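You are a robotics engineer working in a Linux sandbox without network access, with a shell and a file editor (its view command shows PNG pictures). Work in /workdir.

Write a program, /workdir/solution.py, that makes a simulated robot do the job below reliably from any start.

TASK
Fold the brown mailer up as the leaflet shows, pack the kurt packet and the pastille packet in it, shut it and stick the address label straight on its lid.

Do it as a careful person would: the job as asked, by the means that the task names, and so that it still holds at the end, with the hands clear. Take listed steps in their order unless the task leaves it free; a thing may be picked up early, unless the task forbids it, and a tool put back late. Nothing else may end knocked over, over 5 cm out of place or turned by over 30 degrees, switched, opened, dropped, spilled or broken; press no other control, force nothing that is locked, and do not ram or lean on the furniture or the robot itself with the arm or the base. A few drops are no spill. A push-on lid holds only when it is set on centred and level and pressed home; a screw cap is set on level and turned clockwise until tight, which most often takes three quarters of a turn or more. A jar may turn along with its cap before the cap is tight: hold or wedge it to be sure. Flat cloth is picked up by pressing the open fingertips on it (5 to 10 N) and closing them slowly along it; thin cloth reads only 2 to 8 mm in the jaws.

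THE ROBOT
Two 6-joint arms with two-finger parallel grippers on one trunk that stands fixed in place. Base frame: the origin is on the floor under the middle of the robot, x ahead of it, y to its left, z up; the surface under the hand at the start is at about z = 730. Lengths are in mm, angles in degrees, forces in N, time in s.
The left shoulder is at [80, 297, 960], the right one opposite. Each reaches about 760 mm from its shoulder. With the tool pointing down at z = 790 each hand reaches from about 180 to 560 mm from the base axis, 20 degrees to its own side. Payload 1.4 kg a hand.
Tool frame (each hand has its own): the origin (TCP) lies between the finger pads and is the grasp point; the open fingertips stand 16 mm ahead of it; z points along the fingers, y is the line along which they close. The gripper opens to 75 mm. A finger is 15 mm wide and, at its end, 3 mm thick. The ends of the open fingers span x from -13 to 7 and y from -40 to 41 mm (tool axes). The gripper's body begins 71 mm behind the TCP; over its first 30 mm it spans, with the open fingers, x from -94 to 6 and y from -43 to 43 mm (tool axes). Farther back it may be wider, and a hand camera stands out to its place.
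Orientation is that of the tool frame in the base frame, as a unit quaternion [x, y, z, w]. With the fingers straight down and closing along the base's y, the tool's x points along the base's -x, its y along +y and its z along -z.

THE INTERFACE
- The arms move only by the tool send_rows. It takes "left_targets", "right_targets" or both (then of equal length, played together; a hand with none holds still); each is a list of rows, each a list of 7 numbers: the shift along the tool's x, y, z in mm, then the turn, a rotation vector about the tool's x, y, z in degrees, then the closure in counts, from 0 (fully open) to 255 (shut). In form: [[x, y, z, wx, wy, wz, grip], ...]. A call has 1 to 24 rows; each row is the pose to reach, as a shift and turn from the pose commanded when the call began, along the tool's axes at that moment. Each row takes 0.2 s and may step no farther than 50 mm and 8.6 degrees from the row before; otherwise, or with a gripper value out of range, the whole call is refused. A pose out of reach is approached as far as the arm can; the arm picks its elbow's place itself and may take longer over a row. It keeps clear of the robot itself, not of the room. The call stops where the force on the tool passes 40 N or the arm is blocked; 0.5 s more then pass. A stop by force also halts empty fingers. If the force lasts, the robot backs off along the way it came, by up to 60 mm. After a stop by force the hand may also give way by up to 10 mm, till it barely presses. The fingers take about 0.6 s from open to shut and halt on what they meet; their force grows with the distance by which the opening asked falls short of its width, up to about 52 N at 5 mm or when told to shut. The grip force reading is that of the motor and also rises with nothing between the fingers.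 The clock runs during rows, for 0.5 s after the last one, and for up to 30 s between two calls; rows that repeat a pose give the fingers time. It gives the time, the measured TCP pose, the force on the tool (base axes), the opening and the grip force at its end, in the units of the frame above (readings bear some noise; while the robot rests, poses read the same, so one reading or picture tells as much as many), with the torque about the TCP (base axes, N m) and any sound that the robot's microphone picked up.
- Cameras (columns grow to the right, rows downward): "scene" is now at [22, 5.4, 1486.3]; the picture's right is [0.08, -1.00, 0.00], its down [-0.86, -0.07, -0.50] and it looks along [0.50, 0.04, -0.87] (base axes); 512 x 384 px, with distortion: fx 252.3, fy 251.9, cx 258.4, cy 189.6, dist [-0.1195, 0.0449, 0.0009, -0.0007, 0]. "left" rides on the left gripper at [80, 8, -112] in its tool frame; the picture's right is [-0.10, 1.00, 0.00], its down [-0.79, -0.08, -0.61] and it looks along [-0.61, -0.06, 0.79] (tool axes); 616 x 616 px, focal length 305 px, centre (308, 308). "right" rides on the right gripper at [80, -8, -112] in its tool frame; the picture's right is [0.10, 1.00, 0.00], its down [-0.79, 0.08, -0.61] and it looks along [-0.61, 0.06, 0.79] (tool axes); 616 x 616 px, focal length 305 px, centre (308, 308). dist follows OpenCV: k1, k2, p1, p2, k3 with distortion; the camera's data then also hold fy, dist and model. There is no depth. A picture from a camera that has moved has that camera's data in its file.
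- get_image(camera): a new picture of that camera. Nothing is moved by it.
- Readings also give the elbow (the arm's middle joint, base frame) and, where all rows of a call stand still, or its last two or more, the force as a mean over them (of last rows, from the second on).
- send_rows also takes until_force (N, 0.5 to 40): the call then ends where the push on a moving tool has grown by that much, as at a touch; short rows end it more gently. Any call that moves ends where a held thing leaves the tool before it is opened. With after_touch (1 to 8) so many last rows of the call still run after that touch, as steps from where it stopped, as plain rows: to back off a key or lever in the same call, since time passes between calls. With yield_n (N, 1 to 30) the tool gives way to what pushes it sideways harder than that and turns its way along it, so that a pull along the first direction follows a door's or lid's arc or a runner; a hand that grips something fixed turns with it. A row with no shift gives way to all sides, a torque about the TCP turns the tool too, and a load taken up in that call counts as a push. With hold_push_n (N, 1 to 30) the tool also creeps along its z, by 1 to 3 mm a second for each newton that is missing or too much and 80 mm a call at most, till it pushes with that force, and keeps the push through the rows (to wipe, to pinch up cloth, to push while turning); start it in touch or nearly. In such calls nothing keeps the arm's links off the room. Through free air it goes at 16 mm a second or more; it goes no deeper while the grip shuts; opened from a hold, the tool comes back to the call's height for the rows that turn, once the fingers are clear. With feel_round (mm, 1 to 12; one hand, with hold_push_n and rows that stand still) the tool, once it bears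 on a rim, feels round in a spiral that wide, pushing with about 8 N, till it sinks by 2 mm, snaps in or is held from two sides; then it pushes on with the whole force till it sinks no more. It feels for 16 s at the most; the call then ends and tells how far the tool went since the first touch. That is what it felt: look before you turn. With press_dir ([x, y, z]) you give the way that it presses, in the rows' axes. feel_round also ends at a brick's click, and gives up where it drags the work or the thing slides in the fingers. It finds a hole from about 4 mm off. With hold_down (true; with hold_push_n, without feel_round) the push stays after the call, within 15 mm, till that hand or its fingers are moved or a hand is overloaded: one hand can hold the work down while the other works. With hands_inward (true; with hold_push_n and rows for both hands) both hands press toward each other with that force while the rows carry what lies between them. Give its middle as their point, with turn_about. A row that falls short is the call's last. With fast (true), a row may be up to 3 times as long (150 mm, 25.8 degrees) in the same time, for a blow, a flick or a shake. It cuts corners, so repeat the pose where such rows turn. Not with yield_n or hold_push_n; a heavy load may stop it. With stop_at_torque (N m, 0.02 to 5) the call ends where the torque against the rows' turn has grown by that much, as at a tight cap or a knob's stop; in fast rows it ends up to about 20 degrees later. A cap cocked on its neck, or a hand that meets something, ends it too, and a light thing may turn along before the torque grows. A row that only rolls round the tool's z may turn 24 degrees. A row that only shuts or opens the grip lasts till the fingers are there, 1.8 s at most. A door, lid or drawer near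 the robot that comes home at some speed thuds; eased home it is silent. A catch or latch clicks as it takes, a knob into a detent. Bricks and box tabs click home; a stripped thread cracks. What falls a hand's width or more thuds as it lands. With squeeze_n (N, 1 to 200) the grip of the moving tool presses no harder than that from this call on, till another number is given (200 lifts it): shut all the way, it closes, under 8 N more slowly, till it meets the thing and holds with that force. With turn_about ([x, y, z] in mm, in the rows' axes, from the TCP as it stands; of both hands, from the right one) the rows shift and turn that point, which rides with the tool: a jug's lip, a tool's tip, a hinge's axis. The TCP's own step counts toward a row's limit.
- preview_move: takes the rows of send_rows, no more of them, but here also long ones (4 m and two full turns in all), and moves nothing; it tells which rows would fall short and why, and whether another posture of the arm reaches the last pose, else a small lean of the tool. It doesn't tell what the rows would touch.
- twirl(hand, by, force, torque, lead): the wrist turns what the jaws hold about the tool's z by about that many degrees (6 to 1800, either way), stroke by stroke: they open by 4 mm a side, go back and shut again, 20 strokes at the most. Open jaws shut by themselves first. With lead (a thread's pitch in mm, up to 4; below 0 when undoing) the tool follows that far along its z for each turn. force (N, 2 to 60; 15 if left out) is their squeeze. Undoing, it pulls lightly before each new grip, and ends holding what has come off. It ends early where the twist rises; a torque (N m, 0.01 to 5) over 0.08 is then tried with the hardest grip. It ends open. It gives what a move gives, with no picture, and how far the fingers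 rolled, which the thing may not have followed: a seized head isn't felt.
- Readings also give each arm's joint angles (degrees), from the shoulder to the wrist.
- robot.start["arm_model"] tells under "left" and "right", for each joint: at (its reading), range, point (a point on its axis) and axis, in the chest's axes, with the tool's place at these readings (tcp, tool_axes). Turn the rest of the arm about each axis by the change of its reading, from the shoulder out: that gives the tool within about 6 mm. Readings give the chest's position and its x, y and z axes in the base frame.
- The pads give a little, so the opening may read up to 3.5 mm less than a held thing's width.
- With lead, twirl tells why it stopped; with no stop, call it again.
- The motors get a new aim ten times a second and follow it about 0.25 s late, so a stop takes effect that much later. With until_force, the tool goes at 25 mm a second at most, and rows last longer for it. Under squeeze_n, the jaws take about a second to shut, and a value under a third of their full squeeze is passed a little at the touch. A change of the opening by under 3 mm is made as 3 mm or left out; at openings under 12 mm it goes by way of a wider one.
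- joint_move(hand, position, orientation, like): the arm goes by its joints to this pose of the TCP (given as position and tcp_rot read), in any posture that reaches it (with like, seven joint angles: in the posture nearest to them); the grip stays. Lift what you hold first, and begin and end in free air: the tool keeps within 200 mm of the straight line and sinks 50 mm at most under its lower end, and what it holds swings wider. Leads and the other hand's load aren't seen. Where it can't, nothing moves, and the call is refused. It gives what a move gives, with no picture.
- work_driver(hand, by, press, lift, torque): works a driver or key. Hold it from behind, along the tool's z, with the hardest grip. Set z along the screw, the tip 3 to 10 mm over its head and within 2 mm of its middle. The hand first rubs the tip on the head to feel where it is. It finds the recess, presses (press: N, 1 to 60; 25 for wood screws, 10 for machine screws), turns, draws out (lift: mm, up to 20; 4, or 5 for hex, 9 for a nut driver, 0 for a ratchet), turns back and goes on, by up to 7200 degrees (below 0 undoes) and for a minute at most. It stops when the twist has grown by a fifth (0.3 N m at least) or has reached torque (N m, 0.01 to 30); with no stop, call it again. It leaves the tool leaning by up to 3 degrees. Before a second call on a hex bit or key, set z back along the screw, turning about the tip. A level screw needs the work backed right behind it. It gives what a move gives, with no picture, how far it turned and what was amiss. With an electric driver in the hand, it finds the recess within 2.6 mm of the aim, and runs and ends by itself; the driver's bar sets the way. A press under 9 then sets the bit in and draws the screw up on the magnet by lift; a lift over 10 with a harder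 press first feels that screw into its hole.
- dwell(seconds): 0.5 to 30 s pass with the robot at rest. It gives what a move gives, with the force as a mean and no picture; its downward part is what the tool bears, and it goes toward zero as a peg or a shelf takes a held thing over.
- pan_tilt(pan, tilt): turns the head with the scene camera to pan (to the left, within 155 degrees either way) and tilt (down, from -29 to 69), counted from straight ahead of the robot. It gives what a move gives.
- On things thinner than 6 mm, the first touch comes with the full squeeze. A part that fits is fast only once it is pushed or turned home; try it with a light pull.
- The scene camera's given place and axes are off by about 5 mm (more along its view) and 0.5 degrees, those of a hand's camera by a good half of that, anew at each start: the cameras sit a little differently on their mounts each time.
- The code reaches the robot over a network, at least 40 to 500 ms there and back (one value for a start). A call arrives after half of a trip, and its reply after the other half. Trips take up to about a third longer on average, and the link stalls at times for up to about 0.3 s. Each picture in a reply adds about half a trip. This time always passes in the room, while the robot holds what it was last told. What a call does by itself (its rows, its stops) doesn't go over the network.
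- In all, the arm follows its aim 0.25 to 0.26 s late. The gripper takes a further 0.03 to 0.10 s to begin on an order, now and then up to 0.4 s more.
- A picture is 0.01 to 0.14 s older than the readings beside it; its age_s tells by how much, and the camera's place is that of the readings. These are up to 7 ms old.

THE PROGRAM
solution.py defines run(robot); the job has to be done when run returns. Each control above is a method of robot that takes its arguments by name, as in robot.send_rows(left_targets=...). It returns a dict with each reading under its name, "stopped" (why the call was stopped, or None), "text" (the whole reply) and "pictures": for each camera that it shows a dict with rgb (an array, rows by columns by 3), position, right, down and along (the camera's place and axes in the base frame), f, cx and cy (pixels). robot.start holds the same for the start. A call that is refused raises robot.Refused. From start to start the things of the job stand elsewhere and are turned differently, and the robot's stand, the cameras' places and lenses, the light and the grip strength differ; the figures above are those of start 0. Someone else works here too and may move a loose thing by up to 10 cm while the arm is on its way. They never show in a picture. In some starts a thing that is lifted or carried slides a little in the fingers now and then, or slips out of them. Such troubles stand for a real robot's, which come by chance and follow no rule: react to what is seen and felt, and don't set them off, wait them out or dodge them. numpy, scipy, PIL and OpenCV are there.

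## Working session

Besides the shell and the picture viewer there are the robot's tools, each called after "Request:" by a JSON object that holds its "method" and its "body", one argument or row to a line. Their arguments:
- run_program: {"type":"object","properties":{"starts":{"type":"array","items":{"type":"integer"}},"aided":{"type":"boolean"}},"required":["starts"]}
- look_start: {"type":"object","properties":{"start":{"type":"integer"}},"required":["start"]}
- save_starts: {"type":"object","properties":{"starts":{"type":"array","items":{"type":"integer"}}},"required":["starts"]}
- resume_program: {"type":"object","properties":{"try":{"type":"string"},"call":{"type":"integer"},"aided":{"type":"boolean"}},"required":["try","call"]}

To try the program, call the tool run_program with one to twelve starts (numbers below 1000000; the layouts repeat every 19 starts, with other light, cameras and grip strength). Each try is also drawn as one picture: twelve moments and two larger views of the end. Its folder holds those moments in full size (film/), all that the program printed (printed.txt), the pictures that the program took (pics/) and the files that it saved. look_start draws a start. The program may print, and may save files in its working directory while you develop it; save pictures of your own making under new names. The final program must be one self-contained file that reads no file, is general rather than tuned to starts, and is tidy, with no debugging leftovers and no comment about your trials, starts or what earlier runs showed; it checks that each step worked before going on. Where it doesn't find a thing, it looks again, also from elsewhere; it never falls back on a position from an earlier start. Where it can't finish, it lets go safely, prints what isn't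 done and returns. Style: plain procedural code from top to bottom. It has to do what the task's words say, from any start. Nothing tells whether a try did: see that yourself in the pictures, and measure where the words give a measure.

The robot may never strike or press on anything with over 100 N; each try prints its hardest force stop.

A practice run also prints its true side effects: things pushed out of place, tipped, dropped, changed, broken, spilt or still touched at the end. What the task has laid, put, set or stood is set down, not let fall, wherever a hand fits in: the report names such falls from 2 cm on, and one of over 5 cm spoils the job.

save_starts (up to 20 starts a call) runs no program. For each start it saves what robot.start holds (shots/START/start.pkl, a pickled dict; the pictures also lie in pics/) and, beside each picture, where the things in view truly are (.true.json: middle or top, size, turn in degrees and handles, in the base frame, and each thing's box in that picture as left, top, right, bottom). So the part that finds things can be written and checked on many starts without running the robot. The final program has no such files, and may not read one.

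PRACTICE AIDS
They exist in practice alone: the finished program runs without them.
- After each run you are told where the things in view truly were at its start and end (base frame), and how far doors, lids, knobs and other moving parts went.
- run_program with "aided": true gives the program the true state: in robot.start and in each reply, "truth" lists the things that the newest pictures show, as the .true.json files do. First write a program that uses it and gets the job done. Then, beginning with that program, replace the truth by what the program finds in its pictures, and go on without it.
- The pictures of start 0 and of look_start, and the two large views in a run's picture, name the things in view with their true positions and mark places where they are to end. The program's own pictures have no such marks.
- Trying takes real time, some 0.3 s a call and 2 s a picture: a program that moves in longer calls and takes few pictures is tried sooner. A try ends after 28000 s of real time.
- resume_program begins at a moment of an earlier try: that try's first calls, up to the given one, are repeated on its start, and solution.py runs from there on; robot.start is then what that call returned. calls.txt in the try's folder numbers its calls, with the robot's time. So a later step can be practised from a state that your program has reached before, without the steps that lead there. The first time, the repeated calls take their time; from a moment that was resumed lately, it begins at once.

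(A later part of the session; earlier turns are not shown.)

```bash
cd /workdir; cat src/f_drag.py src/e_things.py
```

```text
# ---------------------------------------------------------------- making room and bringing the blank into place

def look(*guesses, holding=False, **spread):
    """Brings the mailer's state up to date. Each guess holds angles that may have come about; spread widens its place."""
    free = [name for guess in guesses for name in guess] + [name for name in ('front', 'back') if 4 < S.box[name] < 80]
    spread = {'x': 6, 'y': 6, 'yaw': 3, **{name: 2 if name == 'front' else 6 for name in free if name not in PLACE}, **spread}
    guesses = [{**S.box, **guess} for guess in guesses or [{}]]
    move({h: stay(h, hold=1) for h in SIDE})
    views = [take_view(name) for name in ('scene', 'left', 'right')]
    S.box, share = fit_mailer(views, guesses, spread);seen(views, spread, share)
    if share < (0.35 if holding else 0.55):
        if not holding:
            recover()
            views = [overview()]
        found = [box for box in (find_mailer(views[0], guess) for guess in guesses) if box]
        if not found:
            raise GiveUp('the mailer is not where or as it should be')
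        S.box, share = fit_mailer(views, found, spread);seen(views, spread, share)


def slanted(out, outward, backward=15.0):
    """A tool that closes along the level direction out and leans that way, and toward the robot, as does its camera."""
    ahead = np.cross(out, UP) * np.sign(out[1])
    return turn(np.cross(UP, out) * outward) @ turn(np.cross(ahead, UP) * backward) @ tool(-UP, np.cross(UP, ahead))


def touching(p, R):
    """Where the middle of the shut fingertips is when their lowest corner rests at the height of p."""
    return p - UP * min(R[2] @ (x, y, 17) for x in (-9, 7) for y in (-3, 3)) + UP * (R[2] @ TIP)


def own_side(h):
    return vec(0, SIDE[h], 0)


def pressing_tool(h, p):
    """A tool for pressing on p that leans to its own side, where it grips best, and as far back as the reach needs."""
    ahead = p[0] - shoulder(h)[0]
    return slanted(own_side(h), np.interp(SIDE[h] * p[1], (200, 330), (40, 20)), np.interp(ahead, (220, 330, 420, 540), (0, 15, 15, 35)))


def drag(tracks, load, over=TABLE + 110):
    """Presses shut fingertips on the first point of each track and draws what is under them along it."""
    fly({h: route(h, P[0] + 22 * UP, pressing_tool(h, P[0]), opening=0, over=over) for h, P in tracks.items()})
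    ways = {}
    for h, P in tracks.items():
        first, last = pressing_tool(h, P[0]), pressing_tool(h, P[-1])
        ways[h] = pin(P[0], first, load)
        P = np.array([touching(p, pressing_tool(h, p)) for p in P])
        ways[h] += [way(p, pressing_tool(h, p), load * (0.4 * (p - before) / max(4, np.linalg.norm(p - before)) - UP), step=50, swing=9)
                    for before, p in zip(P, P[1:])]
        ways[h] += [way(P[-1], last, ways[h][-1].force, hold=1), way(P[-1], last, -load / 3 * UP), way(P[-1], last), way(P[-1] + 15 * UP, last), way(P[-1] + 95 * UP, last, step=45, hold=2)]
    move(ways)


def move(ways, **options):
    if not go(ways, **options):
        raise Stopped('an arm met something')


def holds(h, thickness):
    return thickness * 0.75 - 1.6 < width(h) < thickness + 6


def check_grip(h, thickness):
    if not holds(h, thickness):
        raise Stopped('the %s hand missed its grip' % h)


def recover():
    """Lets go of the mailer and takes both hands up into free air, one after the other if they hinder each other."""
    def away(h):
        now = stay(h)
        back = now.p - 45 * now.R[:, 2] * (now.p[2] < TABLE + 130)
        return [way(now.p, now.R, opening=max(20, S.arm[h].opening, width(h) + 8), hold=2), way(back, now.R, step=20),
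                way(back + max(0, TABLE + 130 - back[2]) * UP + 25 * own_side(h), now.R, step=25)]

    if not go({h: away(h) for h in SIDE}, squeeze_n=200):
        for h in ('left', 'right', 'left'):
            go({h: away(h)})
    anchor()


def eased(length, step):
    """Shares of a way, row by row, that begin and end gently."""
    n = max(2, int(np.ceil(length / step)) + 1)
    return np.interp(np.arange(n + 1), [0, 1, n - 1, n], [0, 0.5, n - 1.5, n - 1]) / (n - 1) if n > 2 else vec(0, 0.5, 1)


def outline(box, extra=()):
    """Points round the mailer in its own axes, with extra ones for the hands."""
    P = placed({**box, 'x': 0, 'y': 0, 'yaw': 0}, EDGE_PANEL[::5], EDGE_POINT[::5])[:, :2]
    return np.vstack([P, *extra])


def laid(P, places):
    """These points of the mailer in the room, for each place (x, y, yaw)."""
    x, y, yaw = np.moveaxis(np.asarray(places, float)[..., None], -2, 0)
    return np.stack([x + P[:, 0] * cos(yaw) - P[:, 1] * sin(yaw), y + P[:, 0] * sin(yaw) + P[:, 1] * cos(yaw)], -1)


def crowding(P, places):
    return (np.maximum(0, 25 - on_map(S.clear, laid(P, places)).min(-1)) / 5) ** 2


def best_place(P, wish, slack):
    """The place nearest to the wish at which these points of the mailer are clear of the feeder and the leaflet."""
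    places = np.array(np.meshgrid(*[np.linspace(-2.5, 2.5, n) * s + w for n, s, w in zip((11, 21, 5), slack, wish)])).reshape(3, -1).T
    places = places[places[:, 0] > S.front + 105]
    return places[(crowding(P, places) + (((places - wish) / (np.array(slack) + 1e-6)) ** 2).sum(1)).argmin()]


def best_path(P, start, goal, share=1.0, held=False):
    """Places from start to goal, bowed out so that the mailer touches nothing; unless it is held, it may turn either way."""
    t, middle, paths, costs = np.linspace(0, share, 25)[:, None], P.mean(0)[None], [], []
    a, b = laid(middle, start), laid(middle, goal)
    short = wrap(goal[2] - start[2])
    for swing in (short, short - 360 * np.sign(short))[:1 if held else 2]:
        yaw = start[2] + swing * t
        for bow in (np.mgrid[-10:11:10, -20:61:20] if held else np.mgrid[-100:101:20, -100:101:20]).reshape(2, -1).T:
            line = a + (b - a) * t + bow * np.sin(np.pi * t)
            path = np.hstack([line - laid(middle, np.hstack([0 * line, yaw]))[:, 0], yaw])
            paths.append(path)
            costs.append(crowding(P, path).max() + crowding(P, path).mean() + (bow ** 2).sum() / 3000 + abs(swing) / 15
                         + (max(0, S.front + 80 - line[:, 0].min()) / 10) ** 2)
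    return paths[np.argmin(costs)]


def best_stroke(path):
    """Tracks for two fingertips on the blank that take it as far along the path as the arms allow."""
    spots = np.array([(x, y) for x in range(-180, 181, 20) for y in range(-80, 261, 20)
                      if abs(x) < 50 or abs(y) < 30 or (abs(x) < 110 and abs(y) < 90)], float)
    for n in range(len(path), 2, -1):
        P = laid(spots, path[:n])
        length = np.linalg.norm(np.diff(P, axis=0), axis=2).sum(0)
        spare = {h: np.minimum.reduce([590 - r, r - 260, 2 * (P[..., 0] - max(S.front + 20, 250)), 0 * r + 4 * (190 - length)]).min(0)
                 for h in SIDE for r in [np.linalg.norm(P - shoulder(h)[:2], axis=2)]}
        apart = P[::3, :, None] - P[::3, None]
        span = np.linalg.norm(apart[0], axis=2)
        score = np.minimum.reduce([np.minimum(spare['left'][:, None], spare['right']) / 2, span - 200,
                                   np.minimum(apart[..., 1].min(0), P[-1, :, None, 1] - P[-1, :, 1]) - 130])
        for k in np.argsort(-score, axis=None)[:12]:
            if score.flat[k] < 0:
                break
            tracks = {h: np.insert(P[:, i], 2, TABLE + CARD, axis=1) for h, i in zip(SIDE, np.unravel_index(k, score.shape))}
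            if all(room_for_both({h: (T[i], pressing_tool(h, T[i])) for h, T in tracks.items()}) > 0 for i in (0, n // 2, n - 1)):
                t = eased(max(np.linalg.norm(np.diff(T, axis=0), axis=1).sum() for T in tracks.values()), 22) * (n - 1)
                return {h: np.column_stack([np.interp(t, np.arange(n), c) for c in T.T]) for h, T in tracks.items()}, path[round(0.75 * (n - 1))]
    raise GiveUp('the mailer lies out of reach')


def room_for_both(poses):
    bodies = {h: balls(h, joints_for(h, p, R), 0) for h, (p, R) in poses.items()}
    return min(room(h, p, R, others=bodies[OTHER[h]]) for h, (p, R) in poses.items())


def place_of(box):
    return vec(*(box[n] for n in PLACE))


def is_at(goal, leeway=1.0):
    miss = place_of(S.box) - goal
    return np.hypot(*miss[:2]) < 15 * leeway and abs(wrap(miss[2])) < 5 * leeway


def drag_blank(goal):
    for _ in range(12):
        if is_at(goal):
            return
        beyond = vec(0, 0, np.clip(wrap(goal[2] - S.box['yaw']), -3, 3))
        tracks, reached = best_stroke(best_path(outline(S.box), place_of(S.box), goal + beyond, 1.15))
        try:
            drag(tracks, 6)
        except Stopped:
            recover()
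        S.box.update(zip(PLACE, reached));say('stroke to', reached)
        look(x=20, y=20, yaw=10)
    if not is_at(goal, 2):
        raise GiveUp('the blank would not slide into place')


def plan_places():
    """Where the mailer is to lie for its front and back, and for the rest; and the points that it sweeps on its way."""
    flat = outline(S.box)
    walled = outline({**S.box, 'front': 75, 'back': 75})
    S.first_place = best_place(outline(S.box, [(x, -215) for x in (-10, 50, 110)]), (410, -15, -4), (20, 50, 6))
    hand = np.array([(250, -140), (250, -80), (300, -80), (325, -30), (330, 10), (325, 50)])
    S.place_for = {'right': best_place(np.vstack([walled, hand]), (430, 50, -90), (8, 60, 0)),
                   'left': best_place(np.minimum(np.vstack([walled, hand]), (200, 400)), (430, -35, -90), (8, 50, 0))}
    S.place_for['ears'] = best_place(np.vstack([walled, np.minimum(hand, (262, 400)), (250, 110)]), np.minimum(S.place_for['right'], (460, 100, 0)), (8, 30, 0))
    paths = [(flat, best_path(flat, place_of(S.box), S.first_place)), (walled, [S.place_for['right']]),
             (walled, best_path(walled, S.first_place, S.place_for['ears'], held=True))]
    hands = [laid(np.array([(-30, 350), (30, 350)]), S.first_place), laid(np.array([(-275, -30), (-275, 30)]), S.place_for['left'])]
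    return np.vstack([laid(P, path).reshape(-1, 2) for P, path in paths] + hands)


def parking_spot(name, swept, must=False):
    """The nearest free spot to the left to which the packet can be pushed in a straight line, and how bad that spot is."""
    start, other = S.things[name].top[:2], S.things[PACKETS[1 - PACKETS.index(name)]].top[:2]
    spots = np.vstack([start, np.mgrid[220:560:10, 200:560:10].reshape(2, -1).T])
    lines = start + np.linspace(0.15, 1, 12)[:, None, None] * (spots - start)
    blank = laid(outline(S.box), place_of(S.box))
    reach, length = (np.linalg.norm(spots - p, axis=1) for p in (shoulder('left')[:2], start))
    on = (spots - start) / (length[:, None] + 1e-6)
    behind = start - 77 * on
    lacks = [80 - cKDTree(swept).query(spots)[0], 65 - on_map(S.bare, spots), 125 - np.linalg.norm(spots - other, axis=1),
             (reach - 490) * (length > 0), (95 - np.linalg.norm(lines - other, axis=2).min(0)) / 2,
             (55 - cKDTree(blank).query(lines)[0].min(0)) / 2, 50 - on_map(S.clear, lines).min(0),
             np.minimum(350 - spots[:, 0], 530 - spots[:, 1]) * (length > 0), (270 - reach) * (length > 0),
             np.minimum(205 + 45 * on[:, 0].clip(0) - behind[:, 0], 470 - behind[:, 1]) * (length > 0), (45 - length) * must]
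    cost = np.sum(np.maximum(0, lacks) ** 2, 0) / 10 + length / 10 + 25 * (length > 0)
    return spots[cost.argmin()], cost.min()


def seek(name, h):
    """Looks for a thing with a hand's camera where it was last seen, else with the head, turned ever farther toward it."""
    for attempt in range(4):
        last = S.things.get(name)
        aim = vec(430, 330 * SIDE[h], TABLE) if last is None else last.top
        hover(h, aim + (15 * attempt, -10 * attempt * SIDE[h], 0), 140 + 30 * attempt)
        found = find_thing(take_view(h), name, near=None if last is None else last.top)
        if found:
            S.things[name] = found;say('  found',name,found.top,found.yaw,'%.2f'%found.score,[truth().get(name.replace('label','address label'),{}).get(k) for k in('centre','yaw')])
            return found
        fly({h: rest(h)})
        if attempt:
            heard(S.robot.pan_tilt(pan=(attempt - 1) * 15 * SIDE[h], tilt=58))
        S.things[name] = find_thing(take_view('scene'), name) or last;say('  not seen',name,S.things[name])
    raise GiveUp('the %s was not found' % name)


def hover(h, p, height):
    """Brings a hand's camera to see p a little short of the fingertips."""
    away = (p - shoulder(h))[:2]
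    heading, reach = np.degrees(np.arctan2(away[1], away[0])), np.linalg.norm(away)

    def placing(angle, distance):
        return np.r_[shoulder(h)[:2] + distance * vec(cos(heading), sin(heading)), p[2] + height - 40], lean(heading + 180, angle)

    def cost(choice):
        tip, R = placing(*choice)
        _, down, ahead = apply(inverse(pose(tip - R @ TIP, R) @ S.mount[h]), p)
        q = joints_for(h, tip, R)
        spare = min(4 * (joint_margin(q) - 3), gap_to_stand(h, balls(h, q, 75)) - 25)
        return abs(np.degrees(np.arctan2(down, ahead)) + 24) + abs(choice[0]) / 4 + ahead / 30 + max(0, -spare)

    tip, R = placing(*min(((angle, distance) for angle in range(-30, 31, 5) for distance in reach + np.arange(-200, 101, 20)), key=cost))
    fly({h: route(h, tip, R, opening=75, over=TABLE + 110) + [way(tip, R, hold=1)]})


def park_packets(swept):
    """Slides the packets out of the mailer's way and into good reach."""
    for _ in range(6):
        spots = {name: parking_spot(name, swept) for name in PACKETS}
        moves = [name for name in PACKETS if np.linalg.norm(spots[name][0] - S.things[name].top[:2]) > 30]
        if not moves:
            return
        name = min(moves, key=lambda name: spots[name][1])
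        seek(name, 'left')
        shove(name, parking_spot(name, swept)[0])


def shove(name, spot):
    """Pushes a packet to this spot with the tips of the half-open fingers."""
    packet = S.things[name]
    if np.linalg.norm(spot - packet.top[:2]) < 10:
        return
    on = unit(np.r_[spot - packet.top[:2], 0]);say('park', name, packet.top, spot)
    start = np.r_[packet.top[:2], TABLE + 6] - (abs(on @ rz(packet.yaw)) @ (28, 53, 0) + 24) * on
    end = np.r_[spot, TABLE + 6] - 38 * on

    def pusher(p, side, angle):
        R = turn(unit(np.cross(p - shoulder('left'), UP)) * angle) @ tool(-UP, side * np.cross(on, UP))
        return touching(p, R) + 23 * abs(R[2, 1]) * UP, R

    def cost(p, side, angle):
        tip, R = pusher(p, side, angle)
        return abs(angle) + sum(3 * max(0, 12 - room('left', tip + z * UP, R, 44)) + 3 * max(0, 18 - margin_of('left', way(tip + z * UP, R))) for z in (0, 70))

    def best_angle(p, side):
        return min(range(-20, 61, 5), key=lambda angle: cost(p, side, angle))

    side = min((1, -1), key=lambda side: sum(cost(p, side, best_angle(p, side)) for p in (start, end)))
    angles = [best_angle(p, side) for p in (start, end)]
    track = [pusher(start + (end - start) * t, side, np.interp(t, (0, 1), angles)) for t in eased(np.linalg.norm(end - start), 18)]
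    (p, R), (last, turned) = track[0], track[-1]
    try:
        fly({'left': route('left', p + 45 * UP, R, opening=44, over=TABLE + 110)})
        move({'left': [way(p + 15 * UP, R), way(p, R, step=8)] + [way(*pose_there, step=45) for pose_there in track[1:] + track[-1:]]
              + [way(last - 15 * on, turned), way(last - 15 * on + 60 * UP, turned)]})
    except Stopped:
        recover()
    packet.top = np.r_[spot, packet.top[2]]
    seek(name, 'left')


def get_ready():
    calibrate_on_blank(far_poses)
    S.things = {name: find_thing(S.overview, name) for name in LOOKS}
    for name in LOOKS:
        if S.things[name] is None:
            seek(name, 'left' if name in PACKETS else 'right')
    survey(S.overview)
    swept = plan_places();say('places', S.first_place, S.place_for)
    park_packets(swept)
    drag_blank(S.first_place)
    calibrate_on_blank(working_poses);set_gauge()
    drag_blank(S.first_place)


# ---------------------------------------------------------------- the other things on the table

# Seen from above, each is made of bands (from y, to y, half the width); those of its print add up to its darkness.
LOOKS = {
    'kurt packet': SimpleNamespace(height=21, width=55, reach=60, least=0.83, tint=(-9, 0.0), blue=0.05, paper=-0.45, top=[(-48, 48, 25.5)], print=(
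        (33, 41, 26, 0.25), (2, 23, 22, 0.8), (-12, -5, 20, 0.4), (-25, -18, 8.5, 0.4), (-41, -33, 26, 0.25))),
    'pastille packet': SimpleNamespace(height=18, width=48, reach=60, least=0.81, tint=(0.7, 9), blue=-9, paper=-1.5, top=[(-49, 49, 21)], print=(
        (39.5, 46, 23, 0.3), (13, 23.5, 18, 0.7), (-3, 8, 19, 0.7), (-16, -9.5, 17, 0.45), (-28, -21, 8.5, 0.45),
        (-46, -39.5, 23, 0.3))),
    'label': SimpleNamespace(height=75, reach=102, least=0.88, tint=(-9, 0.3), blue=-9, paper=-0.45, top=[(-14, 83, 55), (-47, 0, 35)], print=(
        (-18, 95, 65, 1.6), (-18, 50, 38, -1.6), (-40, -20, 26, 0.6), (33, 43, 28, 0.3)))}
PACKETS = ('kurt packet', 'pastille packet')
CELL = 4.0
MAP_X, MAP_Y = np.arange(100, 950, CELL), np.arange(-720, 720, CELL)


def table_colour(view):
    """The bare table's redness and brightness in this picture."""
    xs, ys = np.arange(300, 620, 10.0), np.arange(-480, 540, 10.0)
    red, light = (from_above(view, image, TABLE, xs, ys) for image in (view.red, view.light))
    if np.isfinite(red).sum() < 50:
        red, light = view.red, view.light
    bare = np.nanpercentile(red, 25, method='nearest')
    return bare, np.median(light[abs(red - bare) < 0.15])


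def summed(image, weight):
    return cv2.filter2D(image, -1, weight.astype(np.float32), borderType=cv2.BORDER_REPLICATE)


def mean(image, weight):
    return summed(image, weight / weight.sum())


def match_print(view, name, z, xs, ys, yaws):
    """For each spot of a map of the level z, how well the thing's print fits there at best, and at which turn."""
    looks, cell = LOOKS[name], xs[1] - xs[0]
    red, light = (from_above(view, image - bare, z, xs, ys).astype(np.float32) for image, bare in zip((view.red, view.light), table_colour(view)))
    unseen = np.isnan(light).astype(np.float32)
    red, light = np.nan_to_num(red), cv2.GaussianBlur(np.nan_to_num(light), (0, 0), 2 / cell)
    half, scores = int(looks.reach / cell), []
    for yaw in yaws:
        x, y = np.tensordot(rz(-yaw)[:2, :2], np.mgrid[-half:half + 1, -half:half + 1] * cell, 1)

        def band(y0, y1, x1):
            return np.prod(np.clip(np.array([x1 - abs(x), y - y0, y1 - y]) / cell + 0.5, 0, 1), 0).astype(np.float32)

        ink = cv2.GaussianBlur(sum(dark * band(*edges) for *edges, dark in looks.print), (0, 0), 2.5 / cell)
        top = (sum(band(*edges) for edges in looks.top) > 0.5).astype(np.float32)
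        basis = np.linalg.qr(np.column_stack([(k * top).ravel() for k in (1, x, y, ink)]))[0].T.reshape(4, *top.shape)
        basis[3] *= -np.sign((basis[3] * ink).sum())
        *shading, printed = (summed(light, k) for k in basis)
        score = printed / np.sqrt(np.maximum(summed(light ** 2, top) - np.sum(np.square(shading), 0), 0.05 ** 2 * top.sum()))
        tint, paper = mean(red, np.maximum(ink, 0) ** 3), np.maximum(basis[3], 0)
        scores.append(score * (tint > looks.tint[0]) * (tint < looks.tint[1]) * (mean(red, paper) - tint > looks.blue)
                      * (mean(light, paper) > looks.paper) * (mean(unseen, top) < 0.08))
    return np.max(scores, 0), np.array(yaws)[np.argmax(scores, 0)]


def find_thing(view, name, floor=TABLE, near=None):
    """The middle of the thing's top and its turn; None if it isn't seen."""
    z, reach = floor + LOOKS[name].height, LOOKS[name].reach
    low, high = (vec(200, -680), vec(770, 680)) if near is None else (near[:2] - 130, near[:2] + 130)
    xs, ys = (np.arange(a - reach, b + reach, 3.0) for a, b in zip(low, high))
    scores, yaws = match_print(view, name, z, xs, ys, np.arange(-180, 180, 9.0))
    scores[(xs < 195) | (xs > 770)] = 0
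    found = []
    for _ in range(6):
        i, j = np.unravel_index(scores.argmax(), scores.shape)
        if scores[i, j] < 0.45:
            break
        scores[np.hypot(xs[:, None] - xs[i], ys - ys[j]) < 14] = 0
        us, vs = (np.arange(-reach - 8, reach + 8.5) + v for v in (xs[i], ys[j]))
        close, turns = (m[reach:-reach, reach:-reach] for m in match_print(view, name, z, us, vs, yaws[i, j] + np.arange(-7, 7.1)))
        i, j = np.unravel_index(close.argmax(), close.shape)
        found.append(SimpleNamespace(top=vec(us[i + reach], vs[j + reach], z), yaw=turns[i, j], score=close[i, j]))
    S.found = found
    return max((thing for thing in found if thing.score > LOOKS[name].least), key=lambda thing: thing.score, default=None)


def survey(view):
    """Maps how far each spot is from the feeder and the leaflet, and from anything that isn't bare table."""
    bare_red, bare_light = table_colour(view)
    red, light = (from_above(view, image, TABLE, MAP_X, MAP_Y) for image in (view.red - bare_red, view.light - bare_light))
    X, Y = np.meshgrid(MAP_X, MAP_Y, indexing='ij')
    loose = from_above(view, silhouette(view, camera_pose(view), S.box).astype(float), TABLE, MAP_X, MAP_Y) > 0
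    loose = cv2.dilate(loose.astype(np.uint8), np.ones((7, 7), np.uint8)) > 0
    for name in PACKETS:
        loose |= np.hypot(X - S.things[name].top[0] - 5, Y - S.things[name].top[1] - 3) < 85

    def solid(mask, cells):
        return cv2.morphologyEx((mask & ~loose).astype(np.uint8), cv2.MORPH_OPEN, np.ones((cells, cells), np.uint8))

    not_table = solid(~((abs(red) < 0.25) & (light > -1.4)), 4)
    S.front = np.percentile([MAP_X[np.flatnonzero(column[MAP_X < 330]).max(initial=0)]
                             for column in not_table.T[abs(MAP_Y - 130) < 330]], 70)
    drawings = solid((red > 0.2) & (X > 570) & (Y > -150) & (Y < 520), 3)
    blocked = cv2.dilate(drawings, np.ones((45, 36), np.uint8), anchor=(26, 29))  # the leaflet round its drawings
    label = S.things['label']
    x, y = np.tensordot(rz(-label.yaw)[:2, :2], [X - label.top[0], Y - label.top[1]], 1)
    blocked |= (abs(x) < 61) & (abs(y - 30) < 61) | (abs(x) < 40) & (abs(y) < 52)
    S.clear, S.bare = (cv2.distanceTransform(1 - mask, cv2.DIST_L2, 5) * CELL for mask in (blocked, blocked | not_table))


def on_map(distances, P):
    return map_coordinates(distances, [(P[..., 0] - MAP_X[0]) / CELL, (P[..., 1] - MAP_Y[0]) / CELL], order=1, mode='nearest')
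```

```bash
cd /workdir; cat src/c_see.py | sed -n 1,175p; ls runs/074_start271 | head -30; cat runs/074_start271/pics/277_left.json; sh lg.sh 271 170 | grep -v "beyond reach" | tail -40
```

```text
# ---------------------------------------------------------------- pictures

def given_pose(picture):
    U, _, V = np.linalg.svd(np.column_stack([picture[k] for k in ('right', 'down', 'along')]))
    return pose(picture['position'], U @ V)


def camera_pose(view, err=None):
    err = S.err[view.name] if err is None else err
    if view.name == 'scene':
        return view.given @ nudge(err)
    return tool_pose(view.name, view.q[view.name], err) @ S.mount[view.name] @ nudge(err[12:])


def pivot_of(view):
    """The point about which this camera's errors turn it."""
    return (view.given if view.name == 'scene' else tool_pose(view.name, view.q[view.name]))[:3, 3]


def pixels(view, camera, P):
    """Where points of the room show in the picture."""
    D = (P - camera[:3, 3]) @ camera[:3, :3]
    depth = np.maximum(D[..., 2], 5)
    x, y = D[..., 0] / depth, D[..., 1] / depth
    if view.dist is not None:
        k1, k2, p1, p2, _ = view.dist
        r2 = np.minimum(x * x + y * y, 2)
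        grow = 1 + k1 * r2 + k2 * r2 * r2
        x, y = x * grow + 2 * p1 * x * y + p2 * (r2 + 2 * x * x), y * grow + p1 * (r2 + 2 * y * y) + 2 * p2 * x * y
    return np.stack([x, y], -1) * view.focal + view.centre


def sample(image, uv):
    return map_coordinates(image, [uv[..., 1], uv[..., 0]], order=1, mode='constant', cval=np.nan)


def make_view(name, picture, q, openings):
    rgb = picture['rgb']
    soft = cv2.GaussianBlur(rgb.astype(np.float32), (0, 0), 0.5 if name == 'scene' else 0.8) + 4
    view = SimpleNamespace(name=name, rgb=rgb, q=q, given=given_pose(picture), dist=picture.get('dist'),
                           focal=vec(picture['f'], picture.get('fy', picture['f'])),
                           centre=vec(picture['cx'], picture['cy']) - 0.5,
                           red=np.log(soft[..., 0] / soft[..., 2]), light=np.log(soft.mean(2)))
    hidden, camera = np.zeros(rgb.shape[:2], np.uint8), camera_pose(view)
    for h in SIDE:
        B = balls(h, q[h], openings[h])[:10 if h == name else None]
        if name == 'scene':
            B = np.vstack([B, np.linspace(B[-4], B[-5], 9), np.linspace(B[-4], np.r_[shoulder(h), 50], 9)])
        depth = (B[:, :3] - camera[:3, 3]) @ camera[:3, 2]
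        for uv, r, d in zip(pixels(view, camera, B[:, :3]), B[:, 3], depth):
            if d > r:
                cv2.circle(hidden, tuple(np.rint(uv).astype(int).tolist()), int(view.focal[0] * r / d) + 1, 1, -1)
    view.hidden = hidden > 0
    return view


def take_view(name):
    picture, q = get_picture(name), {h: true_joints(h) for h in SIDE}
    if name in SIDE:
        q[name] += plain_joints(name, given_pose(picture) @ inverse(S.mount[name])) - joints(name)
    return make_view(name, picture, q, {h: width(h) for h in SIDE})


def silhouette(view, camera, box, shrink=1):
    mask = np.zeros([n // shrink for n in view.red.shape], np.uint8)
    for T, slab in zip(frames(box).values(), SLABS):
        uv = (pixels(view, camera, apply(T, slab)) + 0.5) / shrink - 0.5
        for face in np.rint(uv.clip(-4000, 4000) * 16).astype(np.int32):
            cv2.fillPoly(mask, [face], 1, shift=4)
    return mask


def brownness(view):
    """The redness, made up for the way that bright things look paler."""
    return view.red / np.interp(np.exp(view.light), (75, 190), (1, 0.62))


def sort_pixels(view, camera, box):
    """Marks each pixel as card (1), not card (-1) or unknown (0), by the colours round the mailer's likely place."""
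    grow = 25 if view.name == 'scene' else 91
    inside = silhouette(view, camera, box)
    near = cv2.dilate(inside, np.ones((grow, grow), np.uint8)).astype(bool) & ~view.hidden
    view.kind, view.shrink = np.zeros(view.red.shape, np.float32), 1 if view.name == 'scene' else 4
    if near.any():
        near &= view.light > np.percentile(view.light[near], 90) - 1.8
    if min((near & (inside == k)).sum() for k in (0, 1)) > 200:
        red = brownness(view)
        low, high = np.percentile(red[near & (inside == 0)], 20), np.percentile(red[near & (inside == 1)], 65)
        for _ in range(4):
            card = red > (low + high) / 2
            low, high = (np.median(np.r_[red[near & part], low]) for part in (~card, card))
        if high - low > 0.2:
            dark = view.light < np.median(view.light[near & card]) - np.where(card, 1.6, 0.4)
            view.kind[:] = np.where(card, 1, -1) * ~(view.hidden | dark | (red > high + 0.55))
    view.coarse = cv2.resize(view.kind, [n // view.shrink for n in view.kind.shape[::-1]], interpolation=cv2.INTER_AREA)


def find_edges(view, camera, box, reach):
    """Pairs points of the mailer's outline with edges between card and not card, within reach pixels."""
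    panel, P = np.tile(EDGE_PANEL, 2), np.vstack([EDGE_POINT, EDGE_POINT + CARD * UP])
    world = placed(box, panel, P)
    uv = pixels(view, camera, world)
    tangent = pixels(view, camera, placed(box, panel, P + np.tile(EDGE_WAY, (2, 1)))) - uv
    normal = tangent[:, ::-1] * [1, -1] / (np.linalg.norm(tangent, axis=1)[:, None] + 1e-9)
    mask = silhouette(view, camera, box).astype(np.float32)
    inside = np.nan_to_num(sample(mask, uv - 2.5 * normal) - sample(mask, uv + 2.5 * normal))
    normal *= np.sign(inside)[:, None]
    outermost = ((uv - np.roll(uv, len(EDGE_PANEL), 0)) * normal).sum(1) >= 0
    keep = (abs(inside) > 0.9) & outermost & (sample(mask, uv + 5 * normal) < 0.1) & ((world - camera[:3, 3]) @ camera[:3, 2] > 30)
    panel, P, uv, normal = panel[keep], P[keep], uv[keep], normal[keep]
    steps = np.arange(-reach - 3, reach + 3.1, 0.5)
    line = uv[:, None] + steps[None, :, None] * normal[:, None]
    red, kind = sample(view.red, line), np.nan_to_num(sample(view.kind, line))
    fall = np.nan_to_num(red[:, 4:-8] - red[:, 8:-4])
    usable = (kind[:, :-12] > 0.5) & (kind[:, 12:] < -0.5)
    best, i = (fall * usable * (1 - 0.3 * abs(steps[6:-6]) / reach)).argmax(1), np.arange(len(uv))
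    found = usable[i, best] & (fall[i, best] > 0.1) & (best > 0) & (best < fall.shape[1] - 1)
    best = best.clip(1, fall.shape[1] - 2)
    a, b, c = (fall[i, best + k] for k in (-1, 0, 1))
    offset = steps[best + 6] + (0.25 * (a - c) / np.minimum(a - 2 * b + c, -1e-6)).clip(-0.5, 0.5)
    return SimpleNamespace(view=view, panel=panel[found], P=P[found], normal=normal[found],
                           uv=(uv + normal * offset[:, None])[found], expected=panel[(kind != 0).all(1) | found])


def misses(edges, camera, box):
    return ((pixels(edges.view, camera, placed(box, edges.panel, edges.P)) - edges.uv) * edges.normal).sum(1)


def coverage(views, cameras, box):
    """Pixels of card within the mailer's outline, less those that aren't card."""
    return sum(v.coarse[silhouette(v, c, box, v.shrink) > 0].sum() for v, c in zip(views, cameras))


def fit_from(views, start, spread):
    """The state near this one that suits the pictures best, the share of its outline that is seen, and its coverage."""
    cameras, pivots, names, box = [camera_pose(v) for v in views], [pivot_of(v) for v in views], list(spread), start

    def merit(trial):
        return coverage(views, cameras, trial) - 6 * sum(((trial[n] - start[n]) / spread[n]) ** 2 for n in names)

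    for scale in (2.0, 1.0, 0.4):
        for n in names:
            if spread[n] * scale > 1.5:
                box = max(({**box, n: box[n] + d} for d in np.linspace(-1, 1, 9) * spread[n] * scale), key=merit)
    x, prior = (np.r_[[state[n] for n in names], np.zeros(6 * len(views))] for state in (box, start))
    slack = np.r_[[2 * spread[n] for n in names], np.repeat([(0.003, 0.05) if v.name == 'scene' else (0.15, 0.9) for v in views], 3)]

    def state(x):
        nudges = x[len(names):].reshape(-1, 6)
        return {**start, **dict(zip(names, x))}, [nudge(d, p) @ c for d, p, c in zip(nudges, pivots, cameras)]

    def residuals(x):
        trial, eyes = state(x)
        return np.concatenate([misses(e, c, trial) for e, c in zip(found, eyes)] + [(x - prior) / slack])

    for reach in (9, 5, 3):
        box, eyes = state(x)
        found = [find_edges(v, c, box, min(reach, 5) if v.name == 'scene' else reach) for v, c in zip(views, eyes)]
        x = robust_fit(residuals, x, (reach / 3, reach / 4), plain=len(x))
    x[:len(names)] = prior[:len(names)] + np.clip(x - prior, -1.5 * slack, 1.5 * slack)[:len(names)]
    box, eyes = state(x)
    share = (abs(residuals(x)[:-len(x)]) < 2).sum() / max(30, sum(len(e.expected) for e in found))
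    return box, share, coverage(views, eyes, box)


def fit_mailer(views, guesses, spread):
    """The best fit to the pictures from any of these states; spread tells how far each free value may be off."""
    for view in views:
        sort_pixels(view, camera_pose(view), guesses[0])
    fits = [fit_from(views, guess, spread) for guess in guesses];S.fits=fits
    return max(fits, key=lambda fit: fit[2] * (1 + fit[1] / 4))[:2]
calls.txt
film
film.png
log.txt
look01.jpg
look01.pkl
look02.jpg
look02.pkl
look03.jpg
look03.pkl
look04.jpg
look04.pkl
look05.jpg
look05.pkl
look06.jpg
look06.pkl
look07.jpg
look07.pkl
look08.jpg
look08.pkl
look09.jpg
look09.pkl
look10.jpg
look10.pkl
look11.jpg
look11.pkl
look12.jpg
look12.pkl
look13.jpg
look13.pkl
{"position": [458.0, 483.2, 955.2], "right": [-0.2536, 0.9669, 0.0298], "down": [0.4807, 0.0992, 0.8713], "along": [0.8394, 0.2353, -0.4898], "f": 304.6, "cx": 308.0, "cy": 308.0, "age_s": 0.102} at release 47.4
 LOOK 21 t682 share 0.94 x 463(468) y 39(39) yaw -90(-91)
 area pastille packet 5008 True {'name': 'pastille packet', 'centre': [470.0, 4.0, 742.0], 'size': [48.0, 105.0, 18.0], 'yaw': 89.0, 'tilt': 0, 'foot_top_z': [733.0, 751
CHECKPOINT pack 681.7
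 {tL82, feL90, oL90, iL97, beL90, F89}
 most 54 76
 LOOK 22 t715 share 0.91 x 459(465) y 40(40) yaw -90(-91) left wing 83(88) right wing 89(87) lid 44(41) tuck 18(20)
CHECKPOINT wings 715.3
 {wL88, wR87, tL82, tR91, feL90, tuck20, oL90, iL97, oR90, iR88, lid41}
 square up {'x': np.float64(458.5598640374456), 'y': np.float64(39.88715867567891), 'yaw': np.float64(-89.89725366156762)} [443. 55. -88.]
 LOOK 23 t728 share 0.92 x 445(452) y 55(55) yaw -88(-88)
 done t739.0 B90.9 lid23.8 tuck68.6 wL80.0 wR78.8 box [449. 53. -88.] 731.0 0 r[-4 -74 151] off[-6 4 6] rot[2 1 0] f[7 -10 -1] w0.0/0.0 g42 dq [0.2 -0.6 -0.2 
 left t741.3 B90.9 lid23.7 tuck62.5 wL80.0 wR78.8 box [449. 53. -88.] 731.0 0 r[2 -106 184] off[0 -1 1] rot[0 0 0] f[-5 7 0] w0.0/0.0 g42 dq [-0. -0.1 0. 
 LOOK 24 t742 share 0.79 x 444(449) y 52(53) yaw -87(-88) lid 25(24) tuck 60(62)
 t752.7 B90.9 lid25.0 tuck62.4 wL80.8 wR79.4 box [448. 53. -87.] 731.0 0 r[4 -8 141] off[1 19 10] rot[4 1 -1] f[-2 2 5] w52.9/52.4 g1 dq [-0.8 -0.2 -0. -3.
 t754.7 B90.8 lid28.2 tuck71.8 wL82.5 wR80.9 box [447. 53. -88.] 731.0 0 r[0 -5 138] off[-4 29 43] rot[8 2 0] f[0 2 11] w48.8/46.2 g22 dq [-1. -2.7 -1. -3.2 
 t756.6 B89.1 lid58.2 tuck57.3 wL88.2 wR87.9 box [448. 54. -89.] 737.0 5 r[3 -26 106] off[-3 13 31] rot[6 0 -1] f[3 -6 15] w48.8/46.2 g21 dq [0.5 -1.8 -0. -2
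 t759.1 B90.6 lid35.3 tuck64.1 wL86.1 wR85.3 box [450. 60. -91.] 731.0 0 r[0 11 123] off[-12 34 34] rot[9 3 -1] f[-4 6 4] w63.4/62.0 g13 dq [-0.2 -1.5 -0.6
 done t759.1 B90.6 lid35.3 tuck64.1 wL86.1 wR85.3 box [450. 60. -91.] 731.0 0 r[0 11 123] off[-12 34 34] rot[9 3 -1] f[-4 6 4] w63.4/62.0 g13 dq [-0.2 -1.5 
 TEXT 761.4 ['stopped in row 5 (right hand): the held thing left the tool; the commanded pose is now the measured one']
 FAILED an arm met something
 LOOK 25 t767 share 0.69 x 420(425) y 58(59) yaw -89(-90) lid 26(24) tuck 55(57)
 FAILED {'lid': 26}
 square up {'x': np.float64(419.61539346777744), 'y': np.float64(58.24507193215199), 'yaw': np.float64(-89.0765286079777)} [443. 55. -88.]
 LOOK 26 t780 share 0.08 x 415(455) y 43(-28) yaw -90(-177)
 LOOK 27 t786 share 0.32 x 532(455) y -154(-40) yaw -11(-180)
 square up {'x': np.float64(531.9070256177952), 'y': np.float64(-153.6165204799366), 'yaw': np.float64(-11.18788035528621)} [443. 55. -88.]
 TEXT 790.9 ['right hand out of reach, approached as far as the arm can: row 13 (row 13: joint 4 at its end (1 is at the shoulder); short by 25.0 mm and 3.0 degrees)']
 TEXT 792.4 ['left hand out of reach, approached as far as the arm can: row 4 (row 4: joint 6 at its end (1 is at the shoulder); short by 8.0 mm and 1.0 degrees)']
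 anchor refused right [-13.1 71.1 13.4 100.2 70. -55.9]
 LOOK 28 t801 share 0.11 x 531(454) y -141(-48) yaw -15(-175)
 anchor refused right [-15.8 71.3 13.4 101. 70.3 -58.8]
 LOOK 29 t808 share 0.25 x 495(454) y -148(-48) yaw 14(-175)
 square up {'x': np.float64(495.4498563395014), 'y': np.float64(-148.4998507377136), 'yaw': np.float64(14.455157561751724)} [443. 55. -88.]
 TEXT 812.6 ['left hand out of reach, approached as far as the arm can: row 12 (row 12: the arm would meet the other arm; short by 11.0 mm and 2.0 degrees)', 'right hand
 TEXT 813.7 ['left hand out of reach, approached as far as the arm can: row 2 (row 2: the arm would meet the other arm; short by 4.0 mm and 0.0 degrees)']
 TEXT 815.2 ['left hand out of reach, approached as far as the arm can: row 1 (row 1: the arm would meet the other arm; short by 3.0 mm and 0.0 degrees)']
 LOOK 30 t822 share 0.00 x 443(449) y 55(-73) yaw -88(-160)
 LOOK 31 t830 share 0.36 x 503(449) y -179(-73) yaw 31(-160)
GAVE UP the mailer would not slide into place 829.5 None
```

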